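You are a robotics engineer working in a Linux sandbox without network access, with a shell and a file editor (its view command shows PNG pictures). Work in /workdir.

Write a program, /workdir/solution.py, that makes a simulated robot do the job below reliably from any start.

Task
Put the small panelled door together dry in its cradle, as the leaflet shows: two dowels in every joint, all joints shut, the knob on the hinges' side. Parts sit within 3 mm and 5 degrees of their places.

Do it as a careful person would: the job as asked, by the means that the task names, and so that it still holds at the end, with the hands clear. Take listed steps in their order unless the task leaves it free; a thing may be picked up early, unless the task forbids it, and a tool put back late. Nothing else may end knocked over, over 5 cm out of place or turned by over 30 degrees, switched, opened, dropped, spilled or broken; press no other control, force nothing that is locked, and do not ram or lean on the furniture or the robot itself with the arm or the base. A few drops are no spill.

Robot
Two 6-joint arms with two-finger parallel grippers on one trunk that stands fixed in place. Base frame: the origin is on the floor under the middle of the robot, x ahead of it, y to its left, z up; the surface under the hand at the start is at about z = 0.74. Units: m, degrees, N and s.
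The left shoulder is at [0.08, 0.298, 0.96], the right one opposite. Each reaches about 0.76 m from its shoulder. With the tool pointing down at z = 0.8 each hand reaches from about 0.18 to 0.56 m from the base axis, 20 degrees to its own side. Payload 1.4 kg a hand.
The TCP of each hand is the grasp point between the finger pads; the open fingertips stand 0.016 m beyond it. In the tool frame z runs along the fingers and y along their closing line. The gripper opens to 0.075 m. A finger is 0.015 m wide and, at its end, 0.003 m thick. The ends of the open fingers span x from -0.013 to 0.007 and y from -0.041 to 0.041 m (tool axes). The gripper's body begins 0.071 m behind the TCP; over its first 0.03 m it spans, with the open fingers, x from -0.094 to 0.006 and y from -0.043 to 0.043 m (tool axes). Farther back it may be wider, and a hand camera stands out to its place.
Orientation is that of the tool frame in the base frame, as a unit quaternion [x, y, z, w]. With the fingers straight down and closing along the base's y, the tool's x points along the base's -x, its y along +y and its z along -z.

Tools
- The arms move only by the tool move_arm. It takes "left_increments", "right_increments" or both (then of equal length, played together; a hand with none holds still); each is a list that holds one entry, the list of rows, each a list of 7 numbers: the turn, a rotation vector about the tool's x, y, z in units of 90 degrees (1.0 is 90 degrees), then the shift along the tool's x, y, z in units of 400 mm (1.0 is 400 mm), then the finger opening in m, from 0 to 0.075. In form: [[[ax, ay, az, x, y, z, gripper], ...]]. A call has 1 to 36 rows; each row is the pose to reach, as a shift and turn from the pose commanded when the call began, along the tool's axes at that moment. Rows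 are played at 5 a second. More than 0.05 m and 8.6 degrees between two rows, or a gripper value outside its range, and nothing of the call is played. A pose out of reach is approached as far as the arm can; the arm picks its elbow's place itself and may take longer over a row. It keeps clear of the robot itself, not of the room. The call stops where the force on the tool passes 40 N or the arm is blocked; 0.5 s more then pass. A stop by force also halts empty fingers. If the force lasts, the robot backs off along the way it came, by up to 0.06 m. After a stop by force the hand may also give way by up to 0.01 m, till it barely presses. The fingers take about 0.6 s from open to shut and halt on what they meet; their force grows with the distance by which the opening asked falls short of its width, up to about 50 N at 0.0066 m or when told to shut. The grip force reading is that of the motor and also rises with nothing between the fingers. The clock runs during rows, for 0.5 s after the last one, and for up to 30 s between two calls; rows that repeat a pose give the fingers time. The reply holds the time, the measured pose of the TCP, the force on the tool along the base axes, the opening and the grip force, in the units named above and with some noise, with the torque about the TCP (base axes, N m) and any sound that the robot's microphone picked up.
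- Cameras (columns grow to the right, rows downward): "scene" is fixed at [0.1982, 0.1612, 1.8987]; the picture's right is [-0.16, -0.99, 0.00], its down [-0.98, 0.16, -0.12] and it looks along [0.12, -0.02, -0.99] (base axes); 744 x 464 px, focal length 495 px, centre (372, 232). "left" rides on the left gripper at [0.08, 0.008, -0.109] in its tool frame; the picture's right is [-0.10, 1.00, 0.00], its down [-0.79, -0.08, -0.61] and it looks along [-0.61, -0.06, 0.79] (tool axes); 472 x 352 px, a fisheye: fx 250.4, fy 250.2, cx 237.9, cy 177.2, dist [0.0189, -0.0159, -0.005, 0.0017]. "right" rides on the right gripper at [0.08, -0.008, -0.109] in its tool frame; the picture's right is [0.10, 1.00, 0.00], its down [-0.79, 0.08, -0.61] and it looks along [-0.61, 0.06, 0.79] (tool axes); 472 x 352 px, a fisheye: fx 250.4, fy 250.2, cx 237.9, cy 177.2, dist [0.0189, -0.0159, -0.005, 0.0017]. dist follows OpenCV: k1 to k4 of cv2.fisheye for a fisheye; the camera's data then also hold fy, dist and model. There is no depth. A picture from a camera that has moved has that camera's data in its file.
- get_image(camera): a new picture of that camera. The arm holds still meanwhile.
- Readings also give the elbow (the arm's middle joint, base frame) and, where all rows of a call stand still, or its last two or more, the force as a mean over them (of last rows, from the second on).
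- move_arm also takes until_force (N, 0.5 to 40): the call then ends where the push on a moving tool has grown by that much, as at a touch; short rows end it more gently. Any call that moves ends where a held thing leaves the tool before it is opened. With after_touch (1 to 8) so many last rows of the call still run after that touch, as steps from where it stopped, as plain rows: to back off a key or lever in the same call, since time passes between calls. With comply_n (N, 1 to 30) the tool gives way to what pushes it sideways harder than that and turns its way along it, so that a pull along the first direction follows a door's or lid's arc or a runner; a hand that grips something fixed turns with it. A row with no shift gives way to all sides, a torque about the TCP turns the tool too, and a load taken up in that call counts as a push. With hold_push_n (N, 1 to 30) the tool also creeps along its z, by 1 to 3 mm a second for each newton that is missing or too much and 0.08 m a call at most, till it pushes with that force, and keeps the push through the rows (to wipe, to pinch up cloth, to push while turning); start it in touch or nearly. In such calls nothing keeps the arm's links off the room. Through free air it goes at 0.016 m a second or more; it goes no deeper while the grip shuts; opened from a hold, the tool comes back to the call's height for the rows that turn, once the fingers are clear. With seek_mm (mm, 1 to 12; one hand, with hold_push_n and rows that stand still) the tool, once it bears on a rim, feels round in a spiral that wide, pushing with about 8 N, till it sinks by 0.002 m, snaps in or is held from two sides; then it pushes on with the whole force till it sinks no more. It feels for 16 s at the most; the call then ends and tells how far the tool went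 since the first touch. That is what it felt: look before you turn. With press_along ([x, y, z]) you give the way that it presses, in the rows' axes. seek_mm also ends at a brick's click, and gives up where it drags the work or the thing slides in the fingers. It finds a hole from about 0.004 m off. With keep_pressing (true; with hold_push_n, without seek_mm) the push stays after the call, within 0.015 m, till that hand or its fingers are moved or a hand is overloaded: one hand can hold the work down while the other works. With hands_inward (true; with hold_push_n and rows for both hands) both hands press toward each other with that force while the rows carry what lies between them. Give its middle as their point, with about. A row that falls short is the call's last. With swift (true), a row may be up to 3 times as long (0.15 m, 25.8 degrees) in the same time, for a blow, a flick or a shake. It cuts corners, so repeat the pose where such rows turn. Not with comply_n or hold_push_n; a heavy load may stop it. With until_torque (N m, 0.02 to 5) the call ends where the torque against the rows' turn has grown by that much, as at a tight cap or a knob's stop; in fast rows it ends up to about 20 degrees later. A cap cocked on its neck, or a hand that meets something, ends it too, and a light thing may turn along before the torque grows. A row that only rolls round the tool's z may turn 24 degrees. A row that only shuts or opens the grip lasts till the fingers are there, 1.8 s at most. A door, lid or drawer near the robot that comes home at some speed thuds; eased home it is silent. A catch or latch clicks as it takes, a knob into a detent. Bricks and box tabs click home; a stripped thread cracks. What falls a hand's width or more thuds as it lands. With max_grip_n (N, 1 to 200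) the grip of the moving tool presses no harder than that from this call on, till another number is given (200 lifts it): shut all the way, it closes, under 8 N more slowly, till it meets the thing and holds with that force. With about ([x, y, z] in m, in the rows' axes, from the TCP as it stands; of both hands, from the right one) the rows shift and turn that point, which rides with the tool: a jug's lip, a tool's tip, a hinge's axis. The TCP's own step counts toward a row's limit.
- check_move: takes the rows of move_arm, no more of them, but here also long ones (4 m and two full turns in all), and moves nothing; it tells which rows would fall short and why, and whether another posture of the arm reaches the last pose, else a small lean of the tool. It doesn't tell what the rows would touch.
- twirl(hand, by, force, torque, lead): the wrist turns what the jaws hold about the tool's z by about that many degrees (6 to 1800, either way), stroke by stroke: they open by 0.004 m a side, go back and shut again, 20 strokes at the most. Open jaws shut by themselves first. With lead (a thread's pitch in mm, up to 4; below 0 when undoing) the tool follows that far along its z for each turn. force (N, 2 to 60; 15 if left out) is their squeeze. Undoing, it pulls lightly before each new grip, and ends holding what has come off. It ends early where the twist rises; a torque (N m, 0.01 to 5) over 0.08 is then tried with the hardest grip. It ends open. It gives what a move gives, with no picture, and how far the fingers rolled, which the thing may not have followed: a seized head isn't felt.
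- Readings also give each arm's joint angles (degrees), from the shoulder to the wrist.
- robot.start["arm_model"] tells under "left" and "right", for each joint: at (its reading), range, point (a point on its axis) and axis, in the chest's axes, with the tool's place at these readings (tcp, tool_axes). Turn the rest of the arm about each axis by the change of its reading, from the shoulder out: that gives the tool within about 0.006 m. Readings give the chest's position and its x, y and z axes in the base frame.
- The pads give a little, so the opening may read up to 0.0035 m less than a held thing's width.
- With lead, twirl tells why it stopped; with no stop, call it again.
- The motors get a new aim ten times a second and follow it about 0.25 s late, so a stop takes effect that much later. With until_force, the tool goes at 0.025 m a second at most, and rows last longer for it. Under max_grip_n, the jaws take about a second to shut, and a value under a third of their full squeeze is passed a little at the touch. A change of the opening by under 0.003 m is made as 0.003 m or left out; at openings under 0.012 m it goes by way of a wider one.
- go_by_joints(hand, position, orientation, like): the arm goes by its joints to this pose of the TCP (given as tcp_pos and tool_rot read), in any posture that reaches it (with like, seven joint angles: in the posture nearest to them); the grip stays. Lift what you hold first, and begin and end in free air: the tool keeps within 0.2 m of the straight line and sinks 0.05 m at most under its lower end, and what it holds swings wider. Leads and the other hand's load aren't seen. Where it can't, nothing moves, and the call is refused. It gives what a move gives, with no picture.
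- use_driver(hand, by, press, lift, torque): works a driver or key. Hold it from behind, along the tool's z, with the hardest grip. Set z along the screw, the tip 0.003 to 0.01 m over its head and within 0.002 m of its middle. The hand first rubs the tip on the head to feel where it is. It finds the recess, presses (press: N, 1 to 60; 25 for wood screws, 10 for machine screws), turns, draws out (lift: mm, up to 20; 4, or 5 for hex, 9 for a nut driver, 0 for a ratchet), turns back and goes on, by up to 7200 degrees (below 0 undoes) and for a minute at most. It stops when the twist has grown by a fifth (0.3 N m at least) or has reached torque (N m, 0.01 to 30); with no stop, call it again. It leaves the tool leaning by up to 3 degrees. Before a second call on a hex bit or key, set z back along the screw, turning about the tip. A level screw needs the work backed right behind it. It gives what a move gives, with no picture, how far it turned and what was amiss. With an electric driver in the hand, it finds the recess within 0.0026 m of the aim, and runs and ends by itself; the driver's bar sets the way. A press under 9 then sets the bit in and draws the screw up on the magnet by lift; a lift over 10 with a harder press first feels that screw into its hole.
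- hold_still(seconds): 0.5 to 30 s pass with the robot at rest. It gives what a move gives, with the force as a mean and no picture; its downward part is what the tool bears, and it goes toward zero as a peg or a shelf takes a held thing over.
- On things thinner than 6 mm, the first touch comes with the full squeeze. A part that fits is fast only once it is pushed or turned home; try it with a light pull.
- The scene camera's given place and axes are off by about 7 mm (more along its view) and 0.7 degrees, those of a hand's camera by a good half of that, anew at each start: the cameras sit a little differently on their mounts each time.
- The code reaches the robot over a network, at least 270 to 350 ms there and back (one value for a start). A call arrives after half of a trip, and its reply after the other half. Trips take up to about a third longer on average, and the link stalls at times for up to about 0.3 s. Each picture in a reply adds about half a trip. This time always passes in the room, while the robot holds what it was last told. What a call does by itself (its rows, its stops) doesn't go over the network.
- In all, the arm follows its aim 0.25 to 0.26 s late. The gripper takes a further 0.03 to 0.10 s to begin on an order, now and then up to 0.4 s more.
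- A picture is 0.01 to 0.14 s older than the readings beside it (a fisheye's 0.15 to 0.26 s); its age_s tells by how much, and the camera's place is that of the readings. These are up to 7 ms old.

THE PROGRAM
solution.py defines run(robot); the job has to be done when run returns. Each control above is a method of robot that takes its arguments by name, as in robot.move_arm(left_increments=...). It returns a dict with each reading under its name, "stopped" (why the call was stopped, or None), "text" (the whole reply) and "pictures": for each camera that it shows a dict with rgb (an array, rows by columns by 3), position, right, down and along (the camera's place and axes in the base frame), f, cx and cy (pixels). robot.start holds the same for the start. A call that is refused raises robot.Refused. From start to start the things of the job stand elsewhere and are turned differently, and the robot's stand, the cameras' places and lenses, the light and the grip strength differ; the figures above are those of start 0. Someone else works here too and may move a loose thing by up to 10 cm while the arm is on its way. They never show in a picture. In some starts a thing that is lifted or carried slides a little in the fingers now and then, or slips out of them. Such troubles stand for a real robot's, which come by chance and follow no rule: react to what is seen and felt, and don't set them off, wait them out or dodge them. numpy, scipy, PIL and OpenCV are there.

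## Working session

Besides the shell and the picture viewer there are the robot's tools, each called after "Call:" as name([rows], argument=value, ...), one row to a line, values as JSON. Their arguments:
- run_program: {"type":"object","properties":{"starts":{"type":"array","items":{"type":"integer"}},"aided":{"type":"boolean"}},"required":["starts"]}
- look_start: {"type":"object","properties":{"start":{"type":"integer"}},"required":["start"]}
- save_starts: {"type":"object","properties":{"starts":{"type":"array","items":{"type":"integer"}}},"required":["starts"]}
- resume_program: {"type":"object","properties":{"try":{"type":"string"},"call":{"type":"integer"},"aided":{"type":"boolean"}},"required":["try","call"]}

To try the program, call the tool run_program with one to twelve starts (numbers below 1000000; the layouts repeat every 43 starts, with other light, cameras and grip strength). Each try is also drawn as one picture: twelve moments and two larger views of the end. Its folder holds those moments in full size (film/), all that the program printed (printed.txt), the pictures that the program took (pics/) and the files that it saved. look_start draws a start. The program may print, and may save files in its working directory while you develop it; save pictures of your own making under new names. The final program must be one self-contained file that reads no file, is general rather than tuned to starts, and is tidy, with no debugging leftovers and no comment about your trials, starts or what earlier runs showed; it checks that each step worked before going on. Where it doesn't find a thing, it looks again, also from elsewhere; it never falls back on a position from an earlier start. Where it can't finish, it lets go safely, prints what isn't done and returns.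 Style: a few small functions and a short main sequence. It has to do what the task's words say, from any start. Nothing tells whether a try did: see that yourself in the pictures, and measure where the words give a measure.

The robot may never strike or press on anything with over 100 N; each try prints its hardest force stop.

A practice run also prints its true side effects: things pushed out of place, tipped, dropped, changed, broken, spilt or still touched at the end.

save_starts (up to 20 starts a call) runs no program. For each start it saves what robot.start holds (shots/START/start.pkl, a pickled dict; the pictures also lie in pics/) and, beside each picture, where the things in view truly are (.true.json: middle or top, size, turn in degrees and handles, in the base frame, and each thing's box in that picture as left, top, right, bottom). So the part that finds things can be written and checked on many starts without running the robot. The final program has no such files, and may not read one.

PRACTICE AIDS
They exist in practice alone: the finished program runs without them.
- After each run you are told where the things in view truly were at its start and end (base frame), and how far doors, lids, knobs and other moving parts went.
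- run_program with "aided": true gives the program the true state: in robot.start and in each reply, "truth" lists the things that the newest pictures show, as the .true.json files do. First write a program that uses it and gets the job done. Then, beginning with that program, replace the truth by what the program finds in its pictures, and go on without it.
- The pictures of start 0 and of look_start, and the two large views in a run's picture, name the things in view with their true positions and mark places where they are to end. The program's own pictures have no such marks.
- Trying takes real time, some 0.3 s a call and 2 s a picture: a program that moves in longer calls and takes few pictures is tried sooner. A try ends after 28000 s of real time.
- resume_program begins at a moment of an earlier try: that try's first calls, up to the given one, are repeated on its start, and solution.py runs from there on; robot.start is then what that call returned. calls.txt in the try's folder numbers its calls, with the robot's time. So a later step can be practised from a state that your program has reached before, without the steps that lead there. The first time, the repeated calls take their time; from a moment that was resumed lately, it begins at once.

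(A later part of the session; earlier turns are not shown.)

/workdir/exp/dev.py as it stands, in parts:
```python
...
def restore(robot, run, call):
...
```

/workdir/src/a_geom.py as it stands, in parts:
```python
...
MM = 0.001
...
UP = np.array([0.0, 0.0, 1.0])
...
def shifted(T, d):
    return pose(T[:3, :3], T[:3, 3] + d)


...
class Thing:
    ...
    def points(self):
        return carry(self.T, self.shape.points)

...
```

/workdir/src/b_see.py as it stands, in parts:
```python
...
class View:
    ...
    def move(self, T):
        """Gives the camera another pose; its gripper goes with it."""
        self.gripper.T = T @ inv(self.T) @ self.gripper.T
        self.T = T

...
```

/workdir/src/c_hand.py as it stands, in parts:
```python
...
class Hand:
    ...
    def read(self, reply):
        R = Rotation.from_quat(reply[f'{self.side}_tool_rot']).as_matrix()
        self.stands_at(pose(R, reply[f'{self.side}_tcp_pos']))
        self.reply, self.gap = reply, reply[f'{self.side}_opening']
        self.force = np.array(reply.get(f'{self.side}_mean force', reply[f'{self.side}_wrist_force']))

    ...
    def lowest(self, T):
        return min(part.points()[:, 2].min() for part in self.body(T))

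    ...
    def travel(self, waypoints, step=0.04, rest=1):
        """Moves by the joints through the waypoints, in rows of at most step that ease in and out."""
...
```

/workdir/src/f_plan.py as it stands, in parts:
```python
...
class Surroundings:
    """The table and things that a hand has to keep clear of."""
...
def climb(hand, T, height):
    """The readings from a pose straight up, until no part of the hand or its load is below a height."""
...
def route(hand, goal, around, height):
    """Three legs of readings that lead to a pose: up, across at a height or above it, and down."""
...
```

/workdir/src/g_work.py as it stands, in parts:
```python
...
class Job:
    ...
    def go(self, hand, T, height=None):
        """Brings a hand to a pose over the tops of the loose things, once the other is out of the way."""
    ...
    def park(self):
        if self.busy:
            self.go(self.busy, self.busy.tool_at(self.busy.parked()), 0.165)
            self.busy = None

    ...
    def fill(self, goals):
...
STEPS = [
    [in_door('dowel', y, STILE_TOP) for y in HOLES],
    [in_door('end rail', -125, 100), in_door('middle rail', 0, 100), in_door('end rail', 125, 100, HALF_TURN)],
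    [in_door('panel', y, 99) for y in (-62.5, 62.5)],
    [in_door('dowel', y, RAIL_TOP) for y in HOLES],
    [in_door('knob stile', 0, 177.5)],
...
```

```bash
cd /workdir; cat src/e_find.py src/f_plan.py
```

```text
# ---------------------------------------------------------------- finding things

class Space:
    """The cells above the table through which the views don't see its blue, and that no known thing fills."""
    CELL, CORNER, SIZE = 2.5 * MM, np.array([-252.5, -602.5, 5]) * MM, (230, 481, 24)

    def __init__(self, views, known):
        self.views, self.known, self.cells = views, [], np.indices(self.SIZE, np.int16).reshape(3, -1).T
        votes = np.zeros(len(self.cells), np.uint8)
        for view in views:
            votes += self.look_up(view, view.warmth < 0.15)
            self.cells, votes = self.cells[votes < 2], votes[votes < 2]
        for thing in known:
            self.add(thing)

    def look_up(self, view, mask):
        """What a mask over a view holds at each cell."""
        parts = (view.project(part * self.CELL + self.CORNER) for part in np.array_split(self.cells, 10))
        return np.concatenate([sample(mask.astype(np.uint8), uv, cv2.INTER_NEAREST) * view.shows(uv) for uv in parts])

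    def add(self, thing):
        self.known.append(thing)
        self.cells = self.cells[distance(thing.solids(), self.cells * self.CELL + self.CORNER) > MM]

    def guesses(self, kind, rests, least):
        """Of poses with these rotations and heights, those that strange wood fills best and surrounds least."""
        shape, wood = SHAPES[kind], np.zeros(self.SIZE, np.float32)
        votes = sum(self.look_up(view, view.strange_wood(self.known)) for view in self.views)
        wood[tuple(self.cells.T)] = 1 if kind == 'leaflet' else np.minimum(0.2 + votes / 10, 1)
        probes = np.random.default_rng(0).uniform(shape.points.min(0) - 0.01, shape.points.max(0) + 0.01, (20000, 3))
        depth = distance(shape.solids, probes)
        core, halo = probes[(depth < -2 * MM) & (depth > -0.01)], probes[(depth > 4 * MM) & (depth < 9 * MM)]
        rows, small = [], kind == 'dowel'
        for k, (R, z) in enumerate(rests):
            cells = self.cells[self.cells[:, 2] == round(((z if small else 0.012) - self.CORNER[2]) / self.CELL)]
            cells = (cells if small else cells[~(cells[:, :2] % 2).any(1)]) * (1, 1, 0)
            shares = []
            for points in (core, halo):
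                points = points @ R.T + (z - self.CORNER[2]) * UP
                points = points[(points[:, 2] > -2 * MM) & (points[:, 2] < (0.055 if small else 0.018))][:40]
                index = cells[:, None] + np.round(points / self.CELL).astype(int)
                shares.append(wood.flat[np.ravel_multi_index(np.moveaxis(index, -1, 0), self.SIZE, 'clip')].mean(1))
            places = cells * self.CELL + (*self.CORNER[:2], z)
            rows.append(np.c_[shares[0] - 0.6 * shares[1], np.full(len(cells), k), places])
        rows = np.vstack(rows)
        rows = rows[np.argsort(-rows[:, 0])[:np.sum(rows[:, 0] > least)]]
        poses = np.array([pose(R) for R, _ in rests])[rows[:, 1].astype(int)]
        poses[:, :3, 3] = rows[:, 2:]
        best = np.flatnonzero(self.borne(poses))[:9000] if small else slice(2000)
        return poses[best][np.argsort(-least * rows[best, 0] - self.rate(kind, poses[best], 1 if small else 3))]

    def borne(self, poses):
        """Which of these dowels don't stand upright in the air or in a solid thing."""
        feet, borne = poses[:, :3, 3] - 20 * MM * UP, abs(poses[:, 2, 2]) < np.cos(7 * DEG)
        for thing in self.known:
            gap = distance(thing.solids(), feet + 2.5 * MM * UP)
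            borne |= (distance(thing.solids(), feet - 2.5 * MM * UP) < 0) & ((gap > 0) | (thing.kind == 'rack'))
        return borne | (feet[:, 2] < 2.5 * MM)

    def rate(self, kind, poses, leeway):
        """How well the upper edges of a shape match the views at each of many poses."""
        edges, small = SHAPES[kind].edges[SHAPES[kind].edges[:, 2] > -12 * MM], kind == 'dowel'
        edges = edges[::1 + len(edges) // 50]
        total, count = 0, 2
        for view in self.views:
            turned = facing(kind, poses, view.eye)
            uv = view.project(carry(turned, edges[:, :3]))
            run = view.project(carry(turned, edges[:, :3] + 1e-4 * edges[:, 3:])) - uv
            match, weight = view.match(uv, run, leeway).mean(1), view.shows(uv).mean(1)
            if small:
                tops = carry(turned, [(0, 0, 17 * MM)])[:, 0]
                weight = view.clear(tops, self.known) * np.minimum(1, (0.3 / length(view.eye - tops)) ** 2)
                match *= weight * (sample(view.warmth, view.project(tops)) > 0.6)
            total, count = total + match, count + weight
        return total / count

    def best_fit(self, kind, T):
        """A thing fitted to the views from this pose and from the likeliest ones near it, with its support."""
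        freedom = spread(3, 3, 3, 8, 8, 8) if kind == 'dowel' else spread(5, 5, 0, 0, 0, 8 if kind == 'rail' else 2)
        best, random = (0, Thing(kind, T)), np.random.default_rng(0)
        for _ in range(4):
            thing = Thing(kind, T)
            for reaches in ((4, 3, 3), (3, 2, 1.5)):
                fit = refine(thing, self.views, self.known, freedom, reaches)
            best = max(best, (fit.support * (fit.samples > 80), thing), key=lambda pair: pair[0])
            if not 0.25 < best[0] < 0.68 or not self.plausible(best[1]):
                break
            centre = pose(p=best[1].at)
            near = centre @ twists(0.7 * freedom * random.normal(size=(400, 6))) @ inv(centre) @ best[1].T
            T = near[np.argmax(self.rate(kind, near, 1))]
        return best

    def find(self, kind, rests, total, wood=0.3, support=0.45):
        """Looks for things of a kind until so many are known; returns the new ones."""
        found, missing = [], total - sum(thing.kind.endswith(kind) for thing in self.known)
        poses = self.guesses(kind, rests, wood) if missing > 0 else []
        for _ in range(missing + 6):
            if len(found) == missing or not len(poses):
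                break
            score, thing = self.best_fit(kind, poses[0])
            good = score > support and self.plausible(thing)
            log('   ', kind, thing.at / MM, 'tilt %.0f' % (np.arccos(abs(thing.T[2, 2]).clip(0, 1)) / DEG), round(score, 2), 0, self.rate(kind, thing.T[None], 1)[0], good)  # DEV
            if good:
                found.append(thing)
                self.add(thing)
                poses = poses[distance(thing.solids(), poses[:, :3, 3]) > 4.5 * MM]
            else:
                poses = poses[length(poses[:, :3, 3] - poses[0, :3, 3]) > 7 * MM]
        return found

    def plausible(self, thing):
        body = 0.8 * thing.points() + 0.2 * thing.at
        depth = min(np.percentile(distance(t.solids(), body), 50 if t.kind == 'rack' else 10) for t in self.known)
        return depth > 0 and (thing.kind != 'dowel' or self.borne(thing.T[None]) & (self.rate('dowel', thing.T[None], 1) > 0.16))


def refine(thing, views, others, sigma, reaches=(4, 3, 2, 1.5)):
    """Moves a thing to where the views show it, by about sigma in the bench's axes."""
    fit = align([thing], views, others, sigma, pose(p=thing.at), reaches)
    thing.T = fit.move @ thing.T
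    return fit


def resting(kind, yaws, R=np.eye(3)):
    """Rotations and heights of a shape that rests on the table."""
    return [(rz(yaw * DEG) @ R, -(SHAPES[kind].points @ R[2]).min()) for yaw in yaws]


HALF_TURN = pose(rz(np.pi))
UPRIGHT_DOWELS = [(np.eye(3), z * MM) for z in (20, 26, 30, 42)]
FALLEN_DOWELS = resting('dowel', range(0, 180, 15), ry(90 * DEG)) + [
    (rz(yaw * DEG) @ ry(tilt * DEG), z * MM) for tilt, heights in ((70, (12, 20, 28)), (50, (15, 22, 30)), (25, (20, 28)))
    for z in heights for yaw in range(0, 360, 20)]
FALLEN_RAILS = resting('rail', range(0, 180, 6), ry(90 * DEG)) + resting('rail', range(0, 180, 6), rx(90 * DEG))


def groove_shade(rail, side, views, others):
    """How much darker than beside it a rail is where it may have a groove."""
    spots = np.array([(0, side * 22, z) for z in (-55, 55)] + [(0, side * 25, z) for z in (-20, 10, 40)]) * MM
    normals = np.array([-UP, UP] + [(0, side, 0)] * 3) @ rail.T[:3, :3].T
    rows = [carry(rail.T, spots + (x * MM, 0, 0)) for x in (-7.5, 0, 7.5)]
    shade, count = 0, 1e-9
    for view in views:
        sight = view.eye - rows[1]
        weight = (normals * sight).sum(1).clip(0) ** 2 / length(sight) ** 6
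        weight *= np.all([view.clear(row, [t for t in others if t is not rail]) for row in rows], axis=0)
        one, middle, other = (sample(view.tones, view.project(row))[:, 0] for row in rows)
        shade, count = shade + weight @ (1 - middle / np.minimum(one, other)).clip(-0.2), count + weight.sum()
    return shade / count


def tell_grooves(rail, views, others):
    """Names a rail by its grooves; an end rail is turned so that its groove faces along its y."""
    shades = [groove_shade(rail, side, views, others) for side in (1, -1)]
    log('    grooves', np.array(shades))  # DEV
    rail.kind = 'middle rail' if min(shades) > 0.17 else 'end rail'
    if rail.kind == 'end rail' and shades[1] > shades[0]:
        rail.T = rail.T @ HALF_TURN


def square_up(dowel):
    """Turns a dowel about its axis so that its y is level; one that about stands or lies is taken to do so."""
    axis = dowel.T[:3, 2] * np.copysign(1, dowel.T[2, 2])
    tilt = np.arccos(min(axis[2], 1))
    tilt = 0 if tilt < 7 * DEG else 90 * DEG if tilt > 83 * DEG else tilt
    lying = tilt == 90 * DEG and dowel.at[2] < 8 * MM
    dowel.T = pose(rz(np.arctan2(axis[1], axis[0])) @ ry(tilt), (*dowel.at[:2], 5 * MM if lying else dowel.at[2]))


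def take_stock(views, fixed):
    """The fixed things and all the loose ones that the views show."""
    space = Space(views, fixed)
    space.find('leaflet', resting('leaflet', range(-20, 21, 2)), 1)
    space.find('rack', resting('rack', range(0, 180, 3)), 1)
    for stile in space.find('knob stile', resting('knob stile', range(0, 360, 2)), 1):
        knobs = [carry(stile.T, [(side * 27 * MM, y * MM, 0) for y in (-5, 0, 5)]) for side in (-1, 1)]
        seen = [sum((sample(view.warmth, view.project(knob)) > 0.15) | ~view.clear(knob, []) for view in views) for knob in knobs]
        log('    knob', seen)  # DEV
        if seen[1].sum() > seen[0].sum():
            stile.T = stile.T @ HALF_TURN
    for stand, side in product(space.find('stand', resting('stand', range(0, 180, 3)), 1), (-1, 1)):
        panel = Thing('panel', stand.T @ pose(p=(0, side * 60 * MM, 52 * MM)))
        if refine(panel, views, space.known, spread(2, 2, 0.3, 1, 1, 1)).support > 0.35:
            space.add(panel)
    for rail in space.find('rail', resting('rail', range(0, 180, 10)), 3) + space.find('rail', FALLEN_RAILS, 3):
        tell_grooves(rail, views, space.known)
    for rests, wood, support in ((UPRIGHT_DOWELS, 0.05, 0.55), (FALLEN_DOWELS, 0.45, 0.33), (UPRIGHT_DOWELS, 0.3, 0.55)):
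        for dowel in space.find('dowel', rests, 12, wood, support):
            square_up(dowel)
    return space.known


# ---------------------------------------------------------------- planning

@dataclass(eq=False)
class Grip:
    """The tool's pose in a thing's frame, the thing's width there, and how unhandy that is."""
    T: np.ndarray
    width: float
    cost: float


def make_grip(point, yaw, pitch, width, cost=0.0, pad=(0, 0, 0)):
    """The grip that lays a point of the pads on a point of the thing, in mm and degrees."""
    R = pointing(yaw * DEG, pitch * DEG)
    return Grip(pose(R, (point - R @ pad) * MM), width * MM, cost)


GRIPS = {
    'dowel': [make_grip((0, 0, 12), 0, p, 10, abs(p - 20) / 15, (0, 0, 9)) for p in (20, 8, 32, 44, -5, -20)]
    + [make_grip((0, 0, 10), 0, 53, 10, 5, (0, 0, 12.5)), make_grip((0, 0, 12), 0, -46, 10, 6, (3.5, 0, 13.5))]
    + [make_grip((0, 0, z), 0, p, 10, 8, (2, 0, 12.5)) for p in (70, 90, -70) for z in (0, 13)],
    'rail': [make_grip((0, 0, 42), yaw, p, width, abs(p - 15) / 15 + (width < 30), (-3, 0, 0))
             for yaw, width in ((0, 50), (90, 24), (180, 50), (270, 24)) for p in (15, 0, 28, 40, 52, -15, -46)]
    + [make_grip((0, 0, 0), yaw, 90, width, 8, (0, 0, 8)) for yaw, width in ((0, 50), (90, 24), (180, 50), (270, 24))],
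    'panel': [make_grip((0, y, 60 - depth), yaw, p, 5, abs(p) / 30 + depth / 30 + abs(y) / 40)
              for yaw in (90, -90) for p in range(-45, 61, 15) for y in (0, -12, 12) for depth in (15, 30, 45, 60)],
    'stile': [make_grip((0, y, 2), yaw, p, 24, abs(p) / 30 + abs(y) / 40)
              for yaw in (90, -90) for p in range(-30, 46, 15) for y in (-32, 32, -62, 62)],
}
FLIPS = [np.eye(4), pose(ry(np.pi))]
SYMMETRIES = {
    'dowel': np.array([flip @ pose(rz(yaw * DEG)) for flip in FLIPS for yaw in range(0, 360, 15)]),
    'end rail': np.array(FLIPS),
    'middle rail': np.array(FLIPS + [HALF_TURN @ flip for flip in FLIPS]),
    'panel': np.array([np.eye(4), HALF_TURN]),
    'knob stile': np.array([np.eye(4)]),
}
RESTS = {
    'dowel': [resting('dowel', [0]), resting('dowel', range(0, 180, 45), ry(90 * DEG))],
    'rail': [resting('rail', range(0, 360, 45)), resting('rail', range(0, 360, 45), ry(90 * DEG))],
    'stile': [resting('knob stile', range(0, 360, 20))],
}
NO_WAY = np.inf, None


class Surroundings:
    """The table and things that a hand has to keep clear of."""

    def __init__(self, things):
        self.parts = [(t.points(), t.solids()) for t in things]
        self.bounds = np.array([(points.min(0), points.max(0)) for points, _ in self.parts])

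    def near(self, points, margin):
        near = (points.min(0) - margin < self.bounds[:, 1]) & (self.bounds[:, 0] < points.max(0) + margin)
        return [self.parts[k] for k in np.flatnonzero(near.all(1))]

    def gap(self, thing, table=-1.5 * MM):
        points, solids = thing.points(), thing.solids()
        gaps = [points[:, 2].min() - table, 30 * MM]
        for their_points, their_solids in self.near(points, 30 * MM):
            gaps += [distance(their_solids, points).min(), distance(solids, their_points).min()]
        return min(gaps)

    def arm_gap(self, hand, q):
        """The gap to the wrist and the forearm."""
        _, _, elbow, wrist, centre, _ = carry(hand.base, links(q)[1])
        points = np.vstack([np.linspace(centre, wrist, 3), np.linspace(wrist, elbow, 7)])
        return min([30 * MM] + [distance(solids, points).min() - 42 * MM for _, solids in self.near(points, 70 * MM)])

    def hides(self, point, eye):
        return any(hidden(eye, point[None], solids, 0)[0] for _, solids in self.near(np.array([point, eye]), 0))


def approach_cost(hand, T, thing, opening, around, way):
    """How unhandy it is to bring the gripper straight down to a pose at a thing; way is how far that goes."""
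    pivot = thing.foot() + way * UP
    top, lean = hand.within_reach(shifted(T, (way + 4 * MM) * UP), pivot, 9 if thing.kind == 'panel' else 3)
    if top is None:
        return np.inf
    gap = around.arm_gap(hand, hand.joints_for(T))
    for height in np.linspace(0, way + 20 * MM, 4):
        gap = min(gap, around.gap(hand.gripper(shifted(T, height * UP), opening)))
        if gap < 0.5 * MM:
            return np.inf
    return lean + 8 * MM / gap + 4 * around.hides(pivot + 5 * MM * UP, (hand.tool_at(top) @ hand.camera)[:3, 3])


def best_approach(hand, thing, grip, opening, around, way, limit=np.inf):
    """The cost and tool pose of the handiest way to hold a thing in a grip where it is, if that costs under limit."""
    poses = thing.T @ SYMMETRIES[thing.kind] @ grip.T
    q = inverse(inv(hand.base) @ poses) - hand.model[6:12]
    costs = 6 * DEG / room(q).clip(1e-6) + (q[:, 4] ** 2 + 0.4 * q[:, 5] ** 2) + 20 * poses[:, 2, 1] ** 2
    costs[(room(q) < 2 * DEG) | (poses[:, 2, 2] > -0.4) | (abs(poses[:, 2, 1]) > 0.4)] = np.inf
    best = limit, None
    for k in np.argsort(costs):
        if costs[k] >= best[0]:
            break
        cost = costs[k] + approach_cost(hand, poses[k], thing, opening, around, way)
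        best = min(best, (cost, poses[k]), key=lambda pair: pair[0])
    return NO_WAY if best[1] is None else best


@dataclass
class Move:
    """A hand takes a thing in a grip and brings it to a pose."""
    cost: float = np.inf
    hand: Hand = None
    thing: Thing = None
    grip: Grip = None
    start: np.ndarray = None
    end: np.ndarray = None
    goal: Thing = None


WAY_IN = {'dowel': 20 * MM, 'rail': 20 * MM, 'panel': 116 * MM, 'stile': 20 * MM}
WAY_OUT = {'dowel': 20 * MM, 'rail': 20 * MM, 'panel': 30 * MM, 'stile': 20 * MM}


class Planner:
    """Plans moves among things as they now stand."""

    def __init__(self, hands, things):
        self.hands, self.things = hands, things
        self.around = lru_cache(None)(lambda moved: Surroundings([t for t in things if t is not moved]))
        self.take, self.put = lru_cache(None)(self.take), lru_cache(None)(self.put)

    def take(self, hand, thing, grip):
        return best_approach(hand, thing, grip, grip.width + 10 * MM, self.around(thing), WAY_OUT[thing.family])

    def put(self, hand, goal, grip):
        return best_approach(hand, goal, grip, max(grip.width + 6 * MM, 13 * MM), self.around(None), WAY_IN[goal.family])

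    def ease(self, thing):
        """The least cost of taking a thing."""
        return min(self.take(hand, thing, grip)[0] + grip.cost for hand in self.hands for grip in GRIPS[thing.family][:6])

    def direct(self, thing, goal, limit=np.inf):
        """The handiest move of a thing to a goal."""
        best = Move()
        for grip, hand in product(sorted(GRIPS[thing.family], key=lambda grip: grip.cost), self.hands):
            if grip.cost + 1 > min(best.cost, limit):
                break
            put, end = self.put(hand, goal, grip)
            take, start = self.take(hand, thing, grip) if grip.cost + put < best.cost else NO_WAY
            if grip.cost + put + take < best.cost:
                best = Move(grip.cost + put + take, hand, thing, grip, start, end, goal)
        return best

    def free_places(self, thing, rests):
        """The thing as it could rest on the table, beginning with the places that both arms reach best."""
        chest = self.hands[0].base @ inv(self.hands[0].foot)
        spots = carry(chest, [(x, y, 0.74) for x in np.arange(0.26, 0.52, 0.03) for y in np.arange(-0.32, 0.33, 0.04)])
        for spot, (R, z) in product(sorted(spots, key=lambda spot: length(spot - carry(chest, (0.35, 0, 0.74)))), rests):
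            place = Thing(thing.kind, pose(R, (*spot[:2], z)))
            if place.points()[:, 0].min() > -0.24 and self.around(thing).gap(place, -np.inf) > 25 * MM:
                yield place

    def roundabout(self, thing, goals):
        """The move to a place on the table from which a thing gets on best."""
        planner, best, least = Planner(self.hands, [t for t in self.things if t is not thing]), Move(), np.inf
        for rests in RESTS.get(thing.family, []):
            for place in islice(self.free_places(thing, rests), 25 * len(rests)):
                move = planner.direct(thing, place, least)
                if move.cost < least:
                    onward = min(planner.direct(place, goal, least - move.cost).cost for goal in goals)
                    onward = min(onward, 40 + min(planner.ease(place), 30))
                    if move.cost + onward < least:
                        best, least = move, move.cost + onward
            if best.hand:
                return best
        return best


def climb(hand, T, height):
    """The readings from a pose straight up, until no part of the hand or its load is below a height."""
    path = [hand.near(T)]
    while (dip := height - hand.lowest(hand.tool_at(path[-1]))) > 2 * MM:
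        T = shifted(T, min(dip, 25 * MM) * UP)
        path.append(hand.near(T))
    return path


def route(hand, goal, around, height):
    """Three legs of readings that lead to a pose: up, across at a height or above it, and down."""
    def gap(q):
        return min(around.arm_gap(hand, q), *map(around.gap, hand.body(hand.tool_at(q))))

    for inward, lift in sorted(product((0, 0.06, 0.12), (0, 0.03, 0.06, 0.09)), key=sum):
        with suppress(Trouble):
            up, down = climb(hand, hand.tool, height + lift), climb(hand, goal, height + lift)[::-1]
            across = []
            for share in np.linspace(0, 1, 5 + int(abs(down[0] - up[-1]).max() / (5 * DEG)))[1:-1]:
                T = hand.tool_at(up[-1] + share * (down[0] - up[-1]))
                T = shifted(T, (-inward * np.sin(np.pi * share), 0, 0))
                across.append(climb(hand, T, height + lift)[-1])
            ends = min(gap(up[-1]), gap(down[0]))
            log('    route', inward, lift, 'ends %.0f' % (ends / MM), 'across %.0f' % (min(map(gap, across)) / MM))  # DEV
            if ends > 8 * MM and min(map(gap, across)) > min(0.8 * ends, 20 * MM):
                return up[1:], across + down[:1], down[1:]
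    raise Trouble(f'the {hand.side} hand has no free way')
```

```bash
cd /workdir; cat src/g_work.py; cat exp/dev.py exp/f1.py exp/f2.py build.sh L; cat lib.py t9.py
```

```text
# ---------------------------------------------------------------- the work

def in_door(kind, y, z, T=np.eye(4)):
    return Thing(kind, shifted(T, np.array([0, y, z]) * MM))


SWAYS = {'dowel': (0, 0, 5), 'rail': (2.5, 0, 0), 'panel': (0, 1, 0), 'stile': (3, 0, 0)}


class Job:
    """The two hands, the door as far as it is built, and the things that are still loose."""

    def __init__(self, robot):
        self.hands, self.busy = [Hand(robot, side) for side in ('left', 'right')], None
        self.door, self.loose = list(CRADLE), []

    @property
    def things(self):
        left = self.hands[0]
        return [*self.door, *self.loose, Thing('trunk', left.base @ inv(left.foot))]

    def go(self, hand, T, height=None):
        """Brings a hand to a pose over the tops of the loose things, once the other is out of the way."""
        if self.busy not in (None, hand):
            self.park()
        self.busy = hand
        height = height or 25 * MM + max(t.points()[:, 2].max() for t in [CRADLE[1], *self.loose] if t.kind != 'leaflet')
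        for leg, step in zip(route(hand, T, Surroundings(self.things), height), (0.025, 0.04, 0.025)):
            if leg:
                hand.travel(leg, step)

    def park(self):
        if self.busy:
            self.go(self.busy, self.busy.tool_at(self.busy.parked()), 0.165)
            self.busy = None

    def look(self, hand, target, angles):
        self.go(hand, lookout(hand, target, angles, 0.18), 0.165)
        hand.play_rows([hand.aim])
        return hand.picture()

    def get_bearings(self):
        """Each hand looks round the bench and so learns where it stands; then the loose things are noted."""
        views = []
        for hand in self.hands:
            hand.go_by_joints(hand.parked())
        for hand in self.hands:
            if views:
                hand.stands_beside(self.hands[0])
            own = []
            for k, (target, angles) in enumerate(LOOKOUTS[hand.side]):
                hand.opening = 0.075 if k in (0, 3, 7) else 0.02
                with suppress(Trouble):
                    own.append(self.look(hand, target, angles))
                    hand.learn(own[-1])
            hand.review(own)
            log(hand.side, len(own), len(hand.sightings), hand.base[:3, 3], hand.model[6:12] / DEG)  # DEV
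            views += own
        for view in views: snap('survey', view, [])  # DEV
        self.loose = take_stock(views, self.door)[len(self.door):]

    def pick(self, move):
        """Takes a thing, after a look from just above it."""
        hand, thing, grip = move.hand, move.thing, move.grip
        others = [t for t in self.things if t is not thing]
        around = Surroundings(others)
        spare = max((22 * MM, 16 * MM, 10 * MM), key=lambda spare: (
            min(around.gap(hand.gripper(move.start, grip.width + spare), -1), 5 * MM), spare))
        hand.opening = grip.width + spare
        hover = shifted(move.start, (thing.points()[:, 2].max() + 18 * MM - hand.lowest(move.start)) * UP)
        self.go(hand, hover)
        view = hand.picture()
        was = thing.T  # DEV
        fit = refine(thing, [view], others, spread(4, 4, 0.7, 0.3, 0.3, 3), (9, 6, 4, 3, 2, 1.5))
        snap('hover', view, [thing]); log('  hover', offset(was, thing.T) / UNIT, round(fit.support, 2), fit.samples, 'tool-hover', offset(hover, hand.tool) / UNIT)  # DEV
        if fit.support < 0.4:
            raise Trouble(f'the {thing.kind} is not where it was')
        start = fit.move @ move.start
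        top = (hover[2, 3] - start[2, 3]) / MM
        hand.steer(start, [top - 6, top - 12, *np.linspace(top - 12, 0, int(top / 14) + 1)[1:]])
        hand.set_opening(0)
        log('  shut', hand.gap / MM, offset(start, hand.tool) / UNIT)  # DEV
        if not -4 * MM < hand.gap - grip.width < 2 * MM:
            raise Trouble(f'the fingers missed the {thing.kind}')
        self.loose.remove(thing)
        view = hand.picture()
        hand.load = Thing(thing.kind, inv(start) @ thing.T)
        hand.load.T[:3, 3] = (inv(hand.tool) @ thing.T)[:3, 3] * (1, 0, 1) + hand.load.at * (0, 1, 0)
        self.check_load(hand, view, spread(2, 0.5, 1, 0.5, 0.7, 0.5))

    def check_load(self, hand, view, sigma):
        """Notes how the thing sits in the fingers; returns it where it is in the view."""
        held = Thing(hand.load.kind, view.gripper.T @ hand.load.T)
        fit = align([held], [view], [], sigma, view.gripper.T, (8, 6, 4, 3, 2, 1.5))
        held.T = fit.move @ held.T
        snap('load', view, [held]); log('  load', offset(hand.load.T, inv(view.gripper.T) @ held.T) / UNIT, round(fit.support, 2), fit.samples)  # DEV
        hand.load.T = inv(view.gripper.T) @ held.T
        return held

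    def sight_goal(self, hand, move):
        """The tool pose, as the arm reckons it, at which its load would be home."""
        view, goal = hand.picture(), move.goal
        reckoned, things = view.T, self.things + [self.check_load(hand, view, spread(0.7, 0.5, 0.5, 0.4, 0.5, 0.4))]
        fit = locate(view, self.door, things, spread(3, 3, 3, 0.5, 0.5, 0.5), (8, 6, 4, 3, 2, 1.5))
        things[-1].T = view.gripper.T @ hand.load.T
        base = [t for t in self.door[1:] if Surroundings([t]).gap(goal, -1) < 2 * MM]
        seat = align(base, [view], things, spread(1, 1, 0.1, 0.1, 0.1, 0.3), pose(p=goal.foot()))
        snap('goal', view, self.door + things[-1:])  # DEV
        log('  locate', offset(reckoned @ inv(hand.camera), view.gripper.T) / UNIT, round(fit.support, 2), fit.samples, 'seat', offset(goal.T, seat.move @ goal.T) / UNIT, round(seat.support, 2))  # DEV
        return reckoned @ inv(view.T) @ seat.move @ self.seated(hand, move)

    def seated(self, hand, move):
        """The tool pose next to the planned one at which its load lies on the goal."""
        poses = move.goal.T @ SYMMETRIES[move.goal.kind] @ inv(hand.load.T)
        return poses[np.argmax((poses[:, :3, :3] * move.end[:3, :3]).sum((1, 2)))]

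    def line_up(self, move):
        """Brings the load to just above where it goes in; returns the tool pose for its home."""
        hand, way = move.hand, WAY_IN[move.goal.family]
        home = self.seated(hand, move)
        hand.tip = carry(inv(home), move.goal.foot())
        self.go(hand, shifted(home, (way + 25 * MM) * UP))
        hand.steer(shifted(self.sight_goal(hand, move), way * UP), (19, 14, 10, 7))
        return self.sight_goal(hand, move)

    def start_in(self, move):
        """Sets the load on where it goes in, until a light push sinks it; returns the tool pose for its home."""
        hand, way = move.hand, WAY_IN[move.goal.family]
        for doubt in (0, 0, -1.5, 1.5, -3, 3):
            home = self.line_up(move)
            home = shifted(home, doubt * MM * np.cross(home[:3, 1], UP))
            hand.steer(shifted(home, way * UP), (5, 3.5, 2, 0.5, -1.5, -4))
            if [hand.press(home, force) for force in (7, 13)][-1] < way - 1.5 * MM:
                return home
            hand.press(home, 0)
        raise Trouble(f'the {move.goal.kind} does not go in')

    def push_home(self, hand, home, family):
        """Pushes ever harder, rocking the load, until it sinks no more; returns how far it then stands proud."""
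        sways, left = np.outer((0.6, 1, 0.6, -0.6, -1, -0.6) * 2, SWAYS[family]) * DEG, np.inf
        for force in (16, 19, 22, 25, 28, 28, 28):
            was, left = left, hand.press(home, force, sways)
            if left < -1.5 * MM or left < 1.5 * MM and was - left < MM:
                break
        return [hand.press(home, force) for force in (8, 0)][0]

    def let_go(self, hand, width):
        hand.load, hand.tip = None, np.zeros(3)
        hand.set_opening(max(width + 6 * MM, 13 * MM))

    def fit(self, move):
        left = self.push_home(move.hand, self.start_in(move), move.goal.family)
        if left > 4 * MM:
            raise Trouble(f'the {move.goal.kind} does not go in')
        self.let_go(move.hand, move.grip.width)
        self.door.append(move.goal)

    def set_down(self, move):
        hand = move.hand
        home = self.seated(hand, move)
        hand.tip = carry(inv(home), move.goal.foot())
        self.go(hand, shifted(home, 30 * MM * UP))
        hand.steer(home, (18, 9, 4, 0, -3))
        rest = Thing(move.goal.kind, shifted(move.goal.T, (carry(hand.tool, hand.tip) - move.goal.foot()) * (1, 1, 0)))
        log('  set down', offset(home, hand.tool) / UNIT)  # DEV
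        self.let_go(hand, move.grip.width)
        self.loose.append(rest)

    def next_move(self, goals):
        """The handiest move of a loose part to one of the goals, else towards them."""
        planner = Planner(self.hands, self.things)
        pairs = [(thing, goal) for thing in self.loose for goal in goals if thing.kind == goal.kind]
        moves = [planner.direct(thing, goal) for thing, goal in pairs]
        move = min(moves, key=lambda move: move.cost, default=Move())
        for thing in sorted({thing for thing, _ in pairs}, key=planner.ease):
            if move.hand is None:
                move = planner.roundabout(thing, [goal for goal in goals if goal.kind == thing.kind])
        if move.hand is None:
            raise Trouble(f'no {goals[0].kind} is within reach')
        return move

    def fill(self, goals):
        while goals := [goal for goal in goals if not any(length(goal.at - t.at) < 4 * MM for t in self.door)]:
            move = self.next_move(goals)
            log(describe(move, goals))  # DEV
            self.pick(move)
            self.fit(move) if move.goal in goals else self.set_down(move)
            checkpoint(self)  # DEV


STEPS = [
    [in_door('dowel', y, STILE_TOP) for y in HOLES],
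    [in_door('end rail', -125, 100), in_door('middle rail', 0, 100), in_door('end rail', 125, 100, HALF_TURN)],
    [in_door('panel', y, 99) for y in (-62.5, 62.5)],
    [in_door('dowel', y, RAIL_TOP) for y in HOLES],
    [in_door('knob stile', 0, 177.5)],
]


# ---------------------------------------------------------------- development harness
import pickle, time, sys, traceback, json
LOG = open('log.txt', 'w')
UNIT = np.array([MM] * 3 + [DEG] * 3)
np.set_printoptions(precision=1, suppress=True, linewidth=200)
REC = None
def log(*a):
    print(*a, file=LOG, flush=True)

class Recorder:
    def __init__(self, robot, first=0):
        global REC
        self.robot, self.count, self.truth, self.time = robot, first, None, 0
        self.start, self.Refused, REC = robot.start, robot.Refused, self
    def __getattr__(self, name):
        def call(**kw):
            self.count += 1
            reply = getattr(self.robot, name)(**kw)
            self.truth, self.time = reply.get('truth', self.truth), reply.get('time', self.time)
            if reply.get('stopped') or 'ound' in reply.get('text', ''): log('   !!', self.count, reply['text'][:300].replace('\n', ' '))
            return reply
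        return call

SNAPS = open('snaps.pkl', 'wb')
def snap(tag, view, things):
    ok, png = cv2.imencode('.png', view.rgb)
    pickle.dump(dict(tag=tag, call=REC.count, truth=REC.truth, things=[(t.kind, t.T.copy()) for t in things],
                     view=dict(rgb=png, T=view.T, focal=view.focal, centre=view.centre, fisheye=view.fisheye, gripper=(view.gripper.T, view.gripper.opening))), SNAPS)
    SNAPS.flush()

def checkpoint(job):
    th = lambda ts: [(t.kind, t.T) for t in ts]
    hands = [{k: v for k, v in h.__dict__.items() if k not in ('robot', 'reply', 'sightings', 'load')} | dict(load=h.load and (h.load.kind, h.load.T)) for h in job.hands]
    more = {k: v for k, v in job.__dict__.items() if k not in ('hands', 'busy', 'door', 'loose')}
    pickle.dump(dict(hands=hands, busy=job.busy and job.busy.side, door=th(job.door[2:]), loose=th(job.loose), more=more), open(f'state_{REC.count}.pkl', 'wb'))
    log('== checkpoint', REC.count, 't=%.0f' % REC.time)

def restore(robot, run, call):
    S = pickle.load(open(f'/workdir/runs/{run}/state_{call}.pkl', 'rb'))
    job = Job(Recorder(robot, call))
    for h, d in zip(job.hands, S['hands']):
        h.__dict__.update(d); h.load = d['load'] and Thing(*d['load'])
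        if h.side == S['busy']: job.busy = h
    job.door += [Thing(*t) for t in S['door']]; job.loose = [Thing(*t) for t in S['loose']]
    job.__dict__.update(S['more'])
    return job

def angles(T):
    z = T[:3, 2]; return 'yaw %.0f pitch %.0f' % (np.arctan2(-T[0, 1], T[1, 1]) / DEG, np.arctan2(-T[2, 0], -T[2, 2]) / DEG)
def describe(m, goals):
    return f'MOVE @{REC.count} {m.hand.side} {m.thing.kind} {m.thing.at / MM} {angles(m.start)} -> {"" if m.goal in goals else "table "}{m.goal.at / MM} {angles(m.end)} cost {m.cost:.1f}'

def guarded(f):
    def run(robot):
        try:
            f(robot)
        except Exception:
            log(traceback.format_exc()); print(traceback.format_exc().splitlines()[-1])
    return run

@guarded
def run(robot):
    job = restore(robot, '025_start0', 226)
    job.fill(STEPS[0])
    job.fill(STEPS[1])
    job.park()

@guarded
def run(robot):
    job = restore(robot, '020_start0', 112)
    h = job.hands[0]
    job.go(h, pose(pointing(0, 20 * DEG), (0, 0.05, 0.12)))
    T0 = forward(h.aim); data = []
    at = lambda x, z: inverse(shifted(T0, np.array([x, 0, z]) * MM))
    def note(): data.append(dict(aim=h.aim, q=h.q, E=offset(T0, forward(h.q)) / UNIT, A=offset(T0, forward(h.aim)) / UNIT))
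    for k in range(15): h.play_rows([at(0, 0)] * 2); note()
    for k in range(15): h.play_rows([at(0, z) for z in (10, 20, 20, 15, 10, 5, 2, 0, 0)]); note()
    for k in range(15): h.play_rows([at(0, z) for z in (10, 20, 20, 16, 13, 10, 8, 6, 5, 4, 3, 2, 1.5, 1, 0.5, 0, 0, 0)]); note()
    for k in range(30): h.play_rows([at(0.3 * k, 0)] * 2); note()
    for k in range(30): h.play_rows([at(9, -0.5 * k)] * 2); note()
    pickle.dump(data, open('data.pkl', 'wb'))
#!/bin/sh
cd /workdir; cat src/[a-w]_*.py exp/dev.py exp/$1.py > solution.py; python -m py_compile solution.py
#!/bin/sh
grep -v -e '^    [a-z]' -e '^  sight' -e '^  File' -e '~~' -e '^^^^' /workdir/runs/$1*/log.txt | cut -c1-150
import glob,pickle,json,sys,time
for f in sorted(glob.glob('/workdir/src/[a-w]_*.py')): exec(compile(open(f).read(),f,'exec'))
np.set_printoptions(precision=2,suppress=True,linewidth=180)
def save(name,ims,cols=2,s=1.0):
    ims=[cv2.resize(i,None,fx=s,fy=s,interpolation=cv2.INTER_CUBIC if s>=1 else cv2.INTER_AREA) for i in ims]
    H=max(i.shape[0] for i in ims); W=max(i.shape[1] for i in ims)
    ims=[cv2.copyMakeBorder(i,0,H-i.shape[0],0,W-i.shape[1],0) for i in ims]
    while len(ims)%cols: ims.append(ims[0]*0)
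    cv2.imwrite('/workdir/v/'+name+'.png',np.vstack([np.hstack(ims[i:i+cols]) for i in range(0,len(ims),cols)])[...,::-1])
def mkview(d):
    v=View.__new__(View); v.__dict__=dict(d,layers={}); v.gripper=d['gripper'] and Thing('gripper',*d['gripper']); return v
def overlay(v,things,s=2,col=(255,0,0),others=None):
    im=cv2.resize(v.rgb,None,fx=s,fy=s,interpolation=cv2.INTER_CUBIC)
    for t in things:
        e=v.open_edges(t,[o for o in (others or things) if o.kind!='gripper'])
        for u in v.project(carry(t.T,e[:,:3])): cv2.circle(im,tuple((((u+.5)*s-.5)*16).astype(int)),10,col,-1,shift=4)
    return im
UNIT=np.array([MM]*3+[DEG]*3)
def log(*a): print(*a)
def cut(v,point,r=60,s=3,things=(),others=None):
    u=v.project(np.array([point]))[0]
    if not v.shows(u): return None
    M=np.array([[s,0,(r-u[0])*s],[0,s,(r-u[1])*s]],float)
    im=cv2.warpAffine(v.rgb,M,(2*r*s,2*r*s),flags=cv2.INTER_CUBIC)
    for t in things:
        for p in v.project(v.open_edges(t,[o for o in (others or things) if o.kind!='gripper'])[:,:3]): cv2.circle(im,tuple(((M@[*p,1])*16).astype(int)),10,(0,255,0),-1,shift=4)
    return im
def truth(st):
    return json.load(open(f'/workdir/shots/{st}/pics/000_scene.true.json'))['things']
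def views_of(st):
    return [mkview(d) for d in pickle.load(open(f'/workdir/runs/019_start{st}/cal.pkl','rb'))['views']]
from lib import *
B=pickle.load(open('benches.pkl','rb'))
class Rb: pass
def hands_for(st,bench):
    rb=Rb(); rb.start=pickle.load(open(f'shots/{st}/start.pkl','rb')); H=[Hand(rb,s) for s in ('left','right')]
    for h in H: h.stand=inv(bench)@h.foot
    return H
def things_for(st,bench):
    out=[]
    for x in truth(st):
        kind={'fluted dowel':'dowel','twin-grooved rail':'middle rail','plywood door panel':'panel'}.get(x['name'],x['name'])
        if kind not in SHAPES: continue
        R=rz((x['yaw']-90)*DEG)@ry(x['tilt']*DEG) if kind!='dowel' else rz(x['yaw']*DEG)@ry(x['tilt']*DEG)
        T=inv(bench)@pose(R,x['centre']); out.append(Thing(kind,T))
    return out
def at(kind,y,z,R=np.eye(3)): return Thing(kind,pose(R,(0,y*MM,z*MM)))
D1=[at('dowel',y,45) for y in HOLES]; D2=[at('dowel',y,155) for y in HOLES]
RL=[at('middle rail',0,100),at('end rail',-125,100),at('end rail',125,100,rz(np.pi))]
PN=[at('panel',y,99) for y in (-62.5,62.5)]; KS=at('knob stile',0,177.5)
def desc(m):
    if m.hand is None: return '   ---      '
    G=m.grip.T; return '%s%4.1f p%+3.0f d%2.0f'%(m.hand.side[0].upper(),m.cost,np.arctan2(G[2,0]*-1,-G[2,2])/DEG,m.thing.shape.points[:,2].max()/MM-G[2,3]/MM)
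if __name__=='__main__':
  for x,y,st in sorted((round(b[0,3],2),round(b[1,3],2),k) for k,b in B.items()):
    bench=pose(p=(*B[st][:2,3],.74)); H=hands_for(st,bench); T=things_for(st,bench); t=time.time()
    fixed=[*CRADLE,Thing('trunk',inv(bench))]
    big=[k for k in T if k.kind!='dowel']; o=[]
    P=Planner(H,fixed+big+D1)
    for g in RL: o+=[min((P.direct(k,g) for k in big if k.kind==g.kind),key=lambda m:m.cost)]
    o+=[max((min((P.direct(k,g) for g in RL if k.kind==g.kind),key=lambda m:m.cost) for k in big if 'rail' in k.kind),key=lambda m:m.cost)]
    big=[k for k in big if 'rail' not in k.kind]; P=Planner(H,fixed+big+RL)
    pp=[k for k in big if k.kind=='panel']
    o+=min(([P.direct(a,PN[0]),P.direct(b,PN[1])] for a,b in (pp,pp[::-1])),key=lambda l:min(l[0].cost,99)+min(l[1].cost,99))
    ks=[k for k in big if k.kind=='knob stile'][0]
    if (ks.T[0,0]>0)==(st in (3,5,11,12,14,30,37,39)): ks.T=ks.T@HALF_TURN
    o+=[Planner(H,fixed+[ks]+RL+PN+D2).direct(ks,KS)]
    print('%2d %.2f %5.2f'%(st,x,y),'|'.join(map(desc,o[1:])),'%.0fs'%(time.time()-t),flush=True)
```

```bash
cd /workdir; cat > exp/f1.py <<'EOF'

@guarded
def run(robot):
    job = restore(robot, '026_start0', 359)
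    job.fill(STEPS[2])
    job.park()
EOF
./build.sh f1; tail -3 runs/026_start0/calls.txt; cat plot.py
```

```text
359 723.0 s move_arm
360 724.5 s move_arm
361 729.8 s move_arm
import numpy as np, cv2
def panel(series,title='',size=(480,300),lines=True):
    W,H=size; im=np.full((H,W,3),255,np.uint8)
    X=np.concatenate([s[0] for s in series]); Y=np.concatenate([s[1] for s in series])
    x0,x1,y0,y1=X.min(),X.max(),Y.min(),Y.max()
    P=lambda x,y:(int(35+(x-x0)/(x1-x0+1e-9)*(W-45)),int(H-20-(y-y0)/(y1-y0+1e-9)*(H-35)))
    if y0<0<y1: cv2.line(im,P(x0,0),P(x1,0),(200,200,200))
    if x0<0<x1: cv2.line(im,P(0,y0),P(0,y1),(200,200,200))
    for s,c in zip(series,[(200,0,0),(0,0,220),(0,150,0),(0,0,0)]):
        pts=[P(x,y) for x,y in zip(*s[:2])]
        for p in pts: cv2.circle(im,p,2,c,-1)
        if lines: cv2.polylines(im,[np.array(pts)],False,c,1)
    for t,p in ((f'{y1:.2f}',(0,14)),(f'{y0:.2f}',(0,H-22)),(f'{x0:.2f}',(30,H-5)),(f'{x1:.2f}',(W-45,H-5)),(title,(W//2,12))): cv2.putText(im,t,p,0,.4,(0,0,0))
    return im
def sheet(ps,cols=3): cv2.imwrite('/workdir/v/m.png',np.vstack([np.hstack(ps[i:i+cols]) for i in range(0,len(ps),cols)]))
```

Call:
resume_program(try="026_start0", call=359, aided=true)

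```text
start 0: the program ran to its end; ended at 734 s after 4 calls; force stops 0; side effects: door rail is still touched; picture: runs/027_start0/film.png
truly, at the start (base frame, m): knob stile middle [0.335, -0.048, 0.762], turned -89.0 degrees; end rail middle [0.374, 0.313, 0.795], turned -98.0 degrees; twin-grooved rail middle [0.335, 0.171, 0.795], turned 97.0 degrees; end rail middle [0.413, 0.66, 0.795], turned -166.0 degrees; plywood door panel middle [0.315, 0.563, 0.806], turned -69.0 degrees; plywood door panel middle [0.357, 0.45, 0.806], turned -69.0 degrees; fluted dowel middle [0.255, 0.01, 0.76], turned 90.0 degrees; fluted dowel middle [0.267, 0.124, 0.76], turned 43.0 degrees; fluted dowel middle [0.36, 0.123, 0.76], turned -177.0 degrees; fluted dowel middle [0.588, -0.182, 0.76], turned 179.0 degrees; fluted dowel middle [0.458, -0.045, 0.76], turned 120.0 degrees; fluted dowel middle [0.395, 0.084, 0.76], turned -167.0 degrees; fluted dowel middle [0.375, 0.195, 0.76], turned -150.0 degrees; fluted dowel middle [0.265, 0.047, 0.76], turned 160.0 degrees; fluted dowel middle [0.42, 0.004, 0.76], turned 122.0 degrees; fluted dowel middle [0.32, -0.271, 0.76], turned -129.0 degrees
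truly, at the end (base frame, m): knob stile middle [0.335, -0.048, 0.762], turned -89.0 degrees; end rail middle [0.467, 0.418, 0.788], turned 93.0 degrees; twin-grooved rail middle [0.334, 0.316, 0.765], turned -91.0 degrees; end rail middle [0.335, 0.524, 0.881], turned -160.0 degrees; plywood door panel middle [0.313, 0.563, 0.806], turned -71.0 degrees; plywood door panel middle [0.354, 0.441, 0.812], turned -71.0 degrees; fluted dowel middle [0.588, -0.182, 0.76], turned 179.0 degrees; fluted dowel middle [0.458, -0.045, 0.76], turned 120.0 degrees; fluted dowel middle [0.32, -0.271, 0.76], turned -129.0 degrees; fluted dowel middle [0.388, -0.226, 0.76], turned -106.0 degrees; slotted block middle [0.333, 0.505, 0.754], turned -71.0 degrees; wide top board middle [0.317, -0.677, 0.764], turned -90.0 degrees; hinge stile middle [0.495, 0.221, 0.774], turned -90.0 degrees; narrow top board middle [0.317, -0.781, 0.764], turned -90.0 degrees; long board rest middle [0.317, -0.775, 0.75], turned -90.0 degrees; shelf board middle [0.435, -0.7, 0.763], turned -90.0 degrees
<run_path>.Trouble: the panel is not where it was
```

```bash
cd /workdir; ./L 027 | tail -20; cat runs/027_start0/printed.txt | head; wc -l runs/027_start0/calls.txt runs/026_start0/calls.txt; diff <(head -359 runs/027_start0/calls.txt) <(head -359 runs/026_start0/calls.txt) | head -20
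```

```text
MOVE @359 left panel [-181.2  342.3   64.5] yaw 111 pitch 30 -> [  0.  -62.5  99. ] yaw -90 pitch 30 cost 5.7
  hover [-4.  -1.5 -0.   0.  -0.   1.7] 0.0 107 tool-hover [ 7.8 -6.1 10.8 -0.8 -1.9 -0.6]
Traceback (most recent call last):
<run_path>.Trouble: the panel is not where it was

<run_path>.Trouble: the panel is not where it was
  363 runs/027_start0/calls.txt
  361 runs/026_start0/calls.txt
  724 total
```

View /workdir/runs/027_start0/film.png

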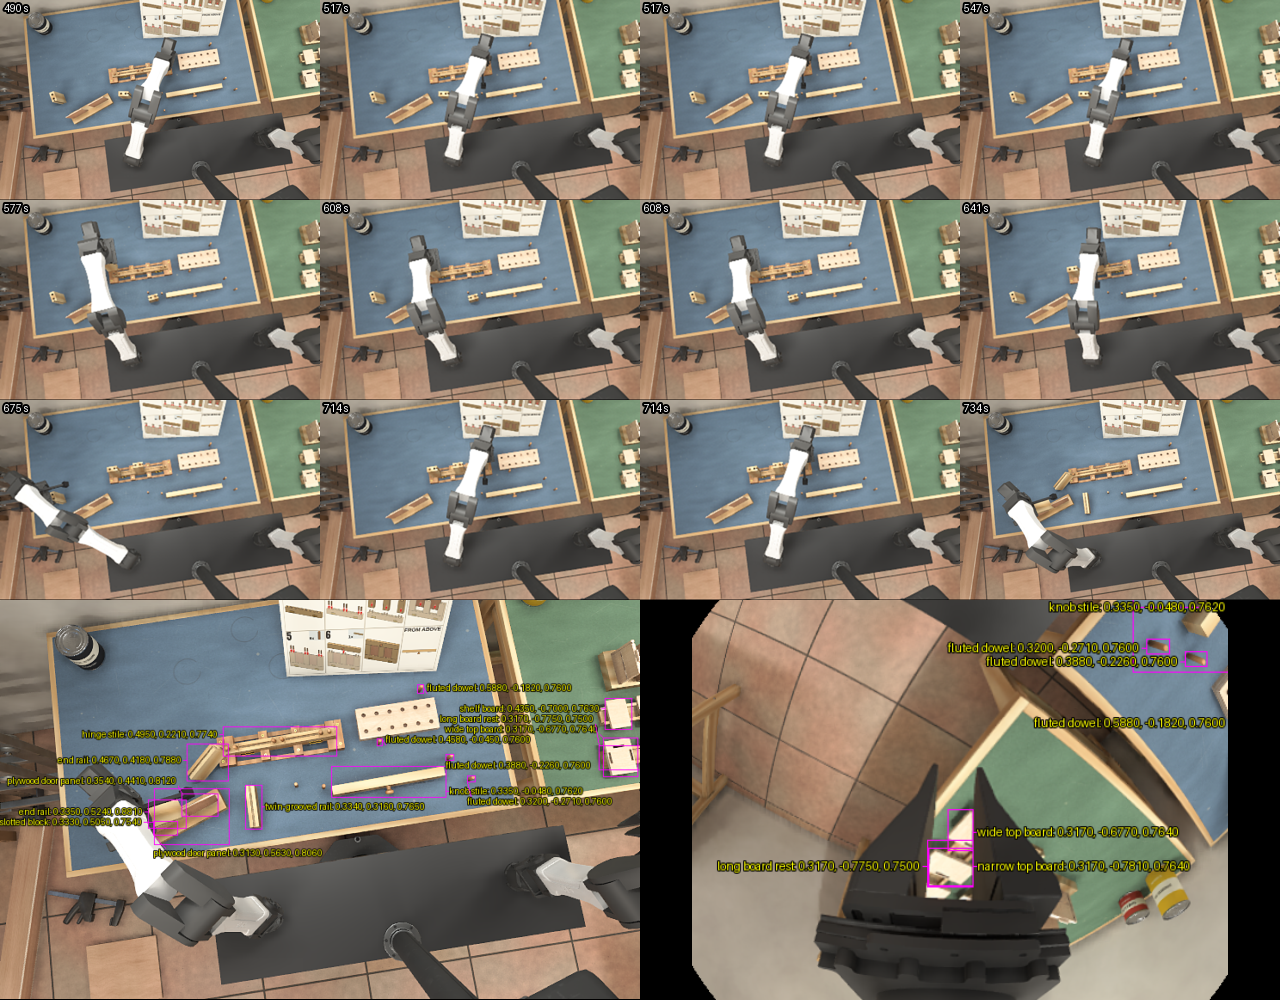

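```bash
cd /workdir; python - <<'EOF'
import re
p='src/g_work.py'; s=open(p).read()
s=s.replace('''    def go(self, hand, T, height=None):
        """Brings a hand to a pose over the tops of the loose things, once the other is out of the way."""''','''    def go(self, hand, T, height=None, opening=None):
        """Brings a hand to a pose over the tops of the loose things, once the other is out of the way."""''')
s=s.replace('''        for leg, step in zip(route(hand, T, Surroundings(self.things), height), (0.025, 0.04, 0.025)):
            if leg:
                hand.travel(leg, step)
''','''        around = Surroundings(self.things)
        if up := climb(hand, hand.tool, height)[1:]:
            hand.travel(up, 0.025)
        hand.opening = opening or hand.opening
        up, across, down = route(hand, T, around, height)
        hand.travel(up + across)
        if down:
            hand.travel(down, 0.025)
''')
s=s.replace('''        hand.opening = grip.width + spare
        hover = shifted(move.start, (thing.points()[:, 2].max() + 18 * MM - hand.lowest(move.start)) * UP)
        self.go(hand, hover)
''','''        hover = shifted(move.start, (thing.points()[:, 2].max() + 18 * MM - hand.lowest(move.start)) * UP)
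        self.go(hand, hover, opening=grip.width + spare)
''')
open(p,'w').write(s)
EOF
./build.sh f1
```

```text
(no output)
```

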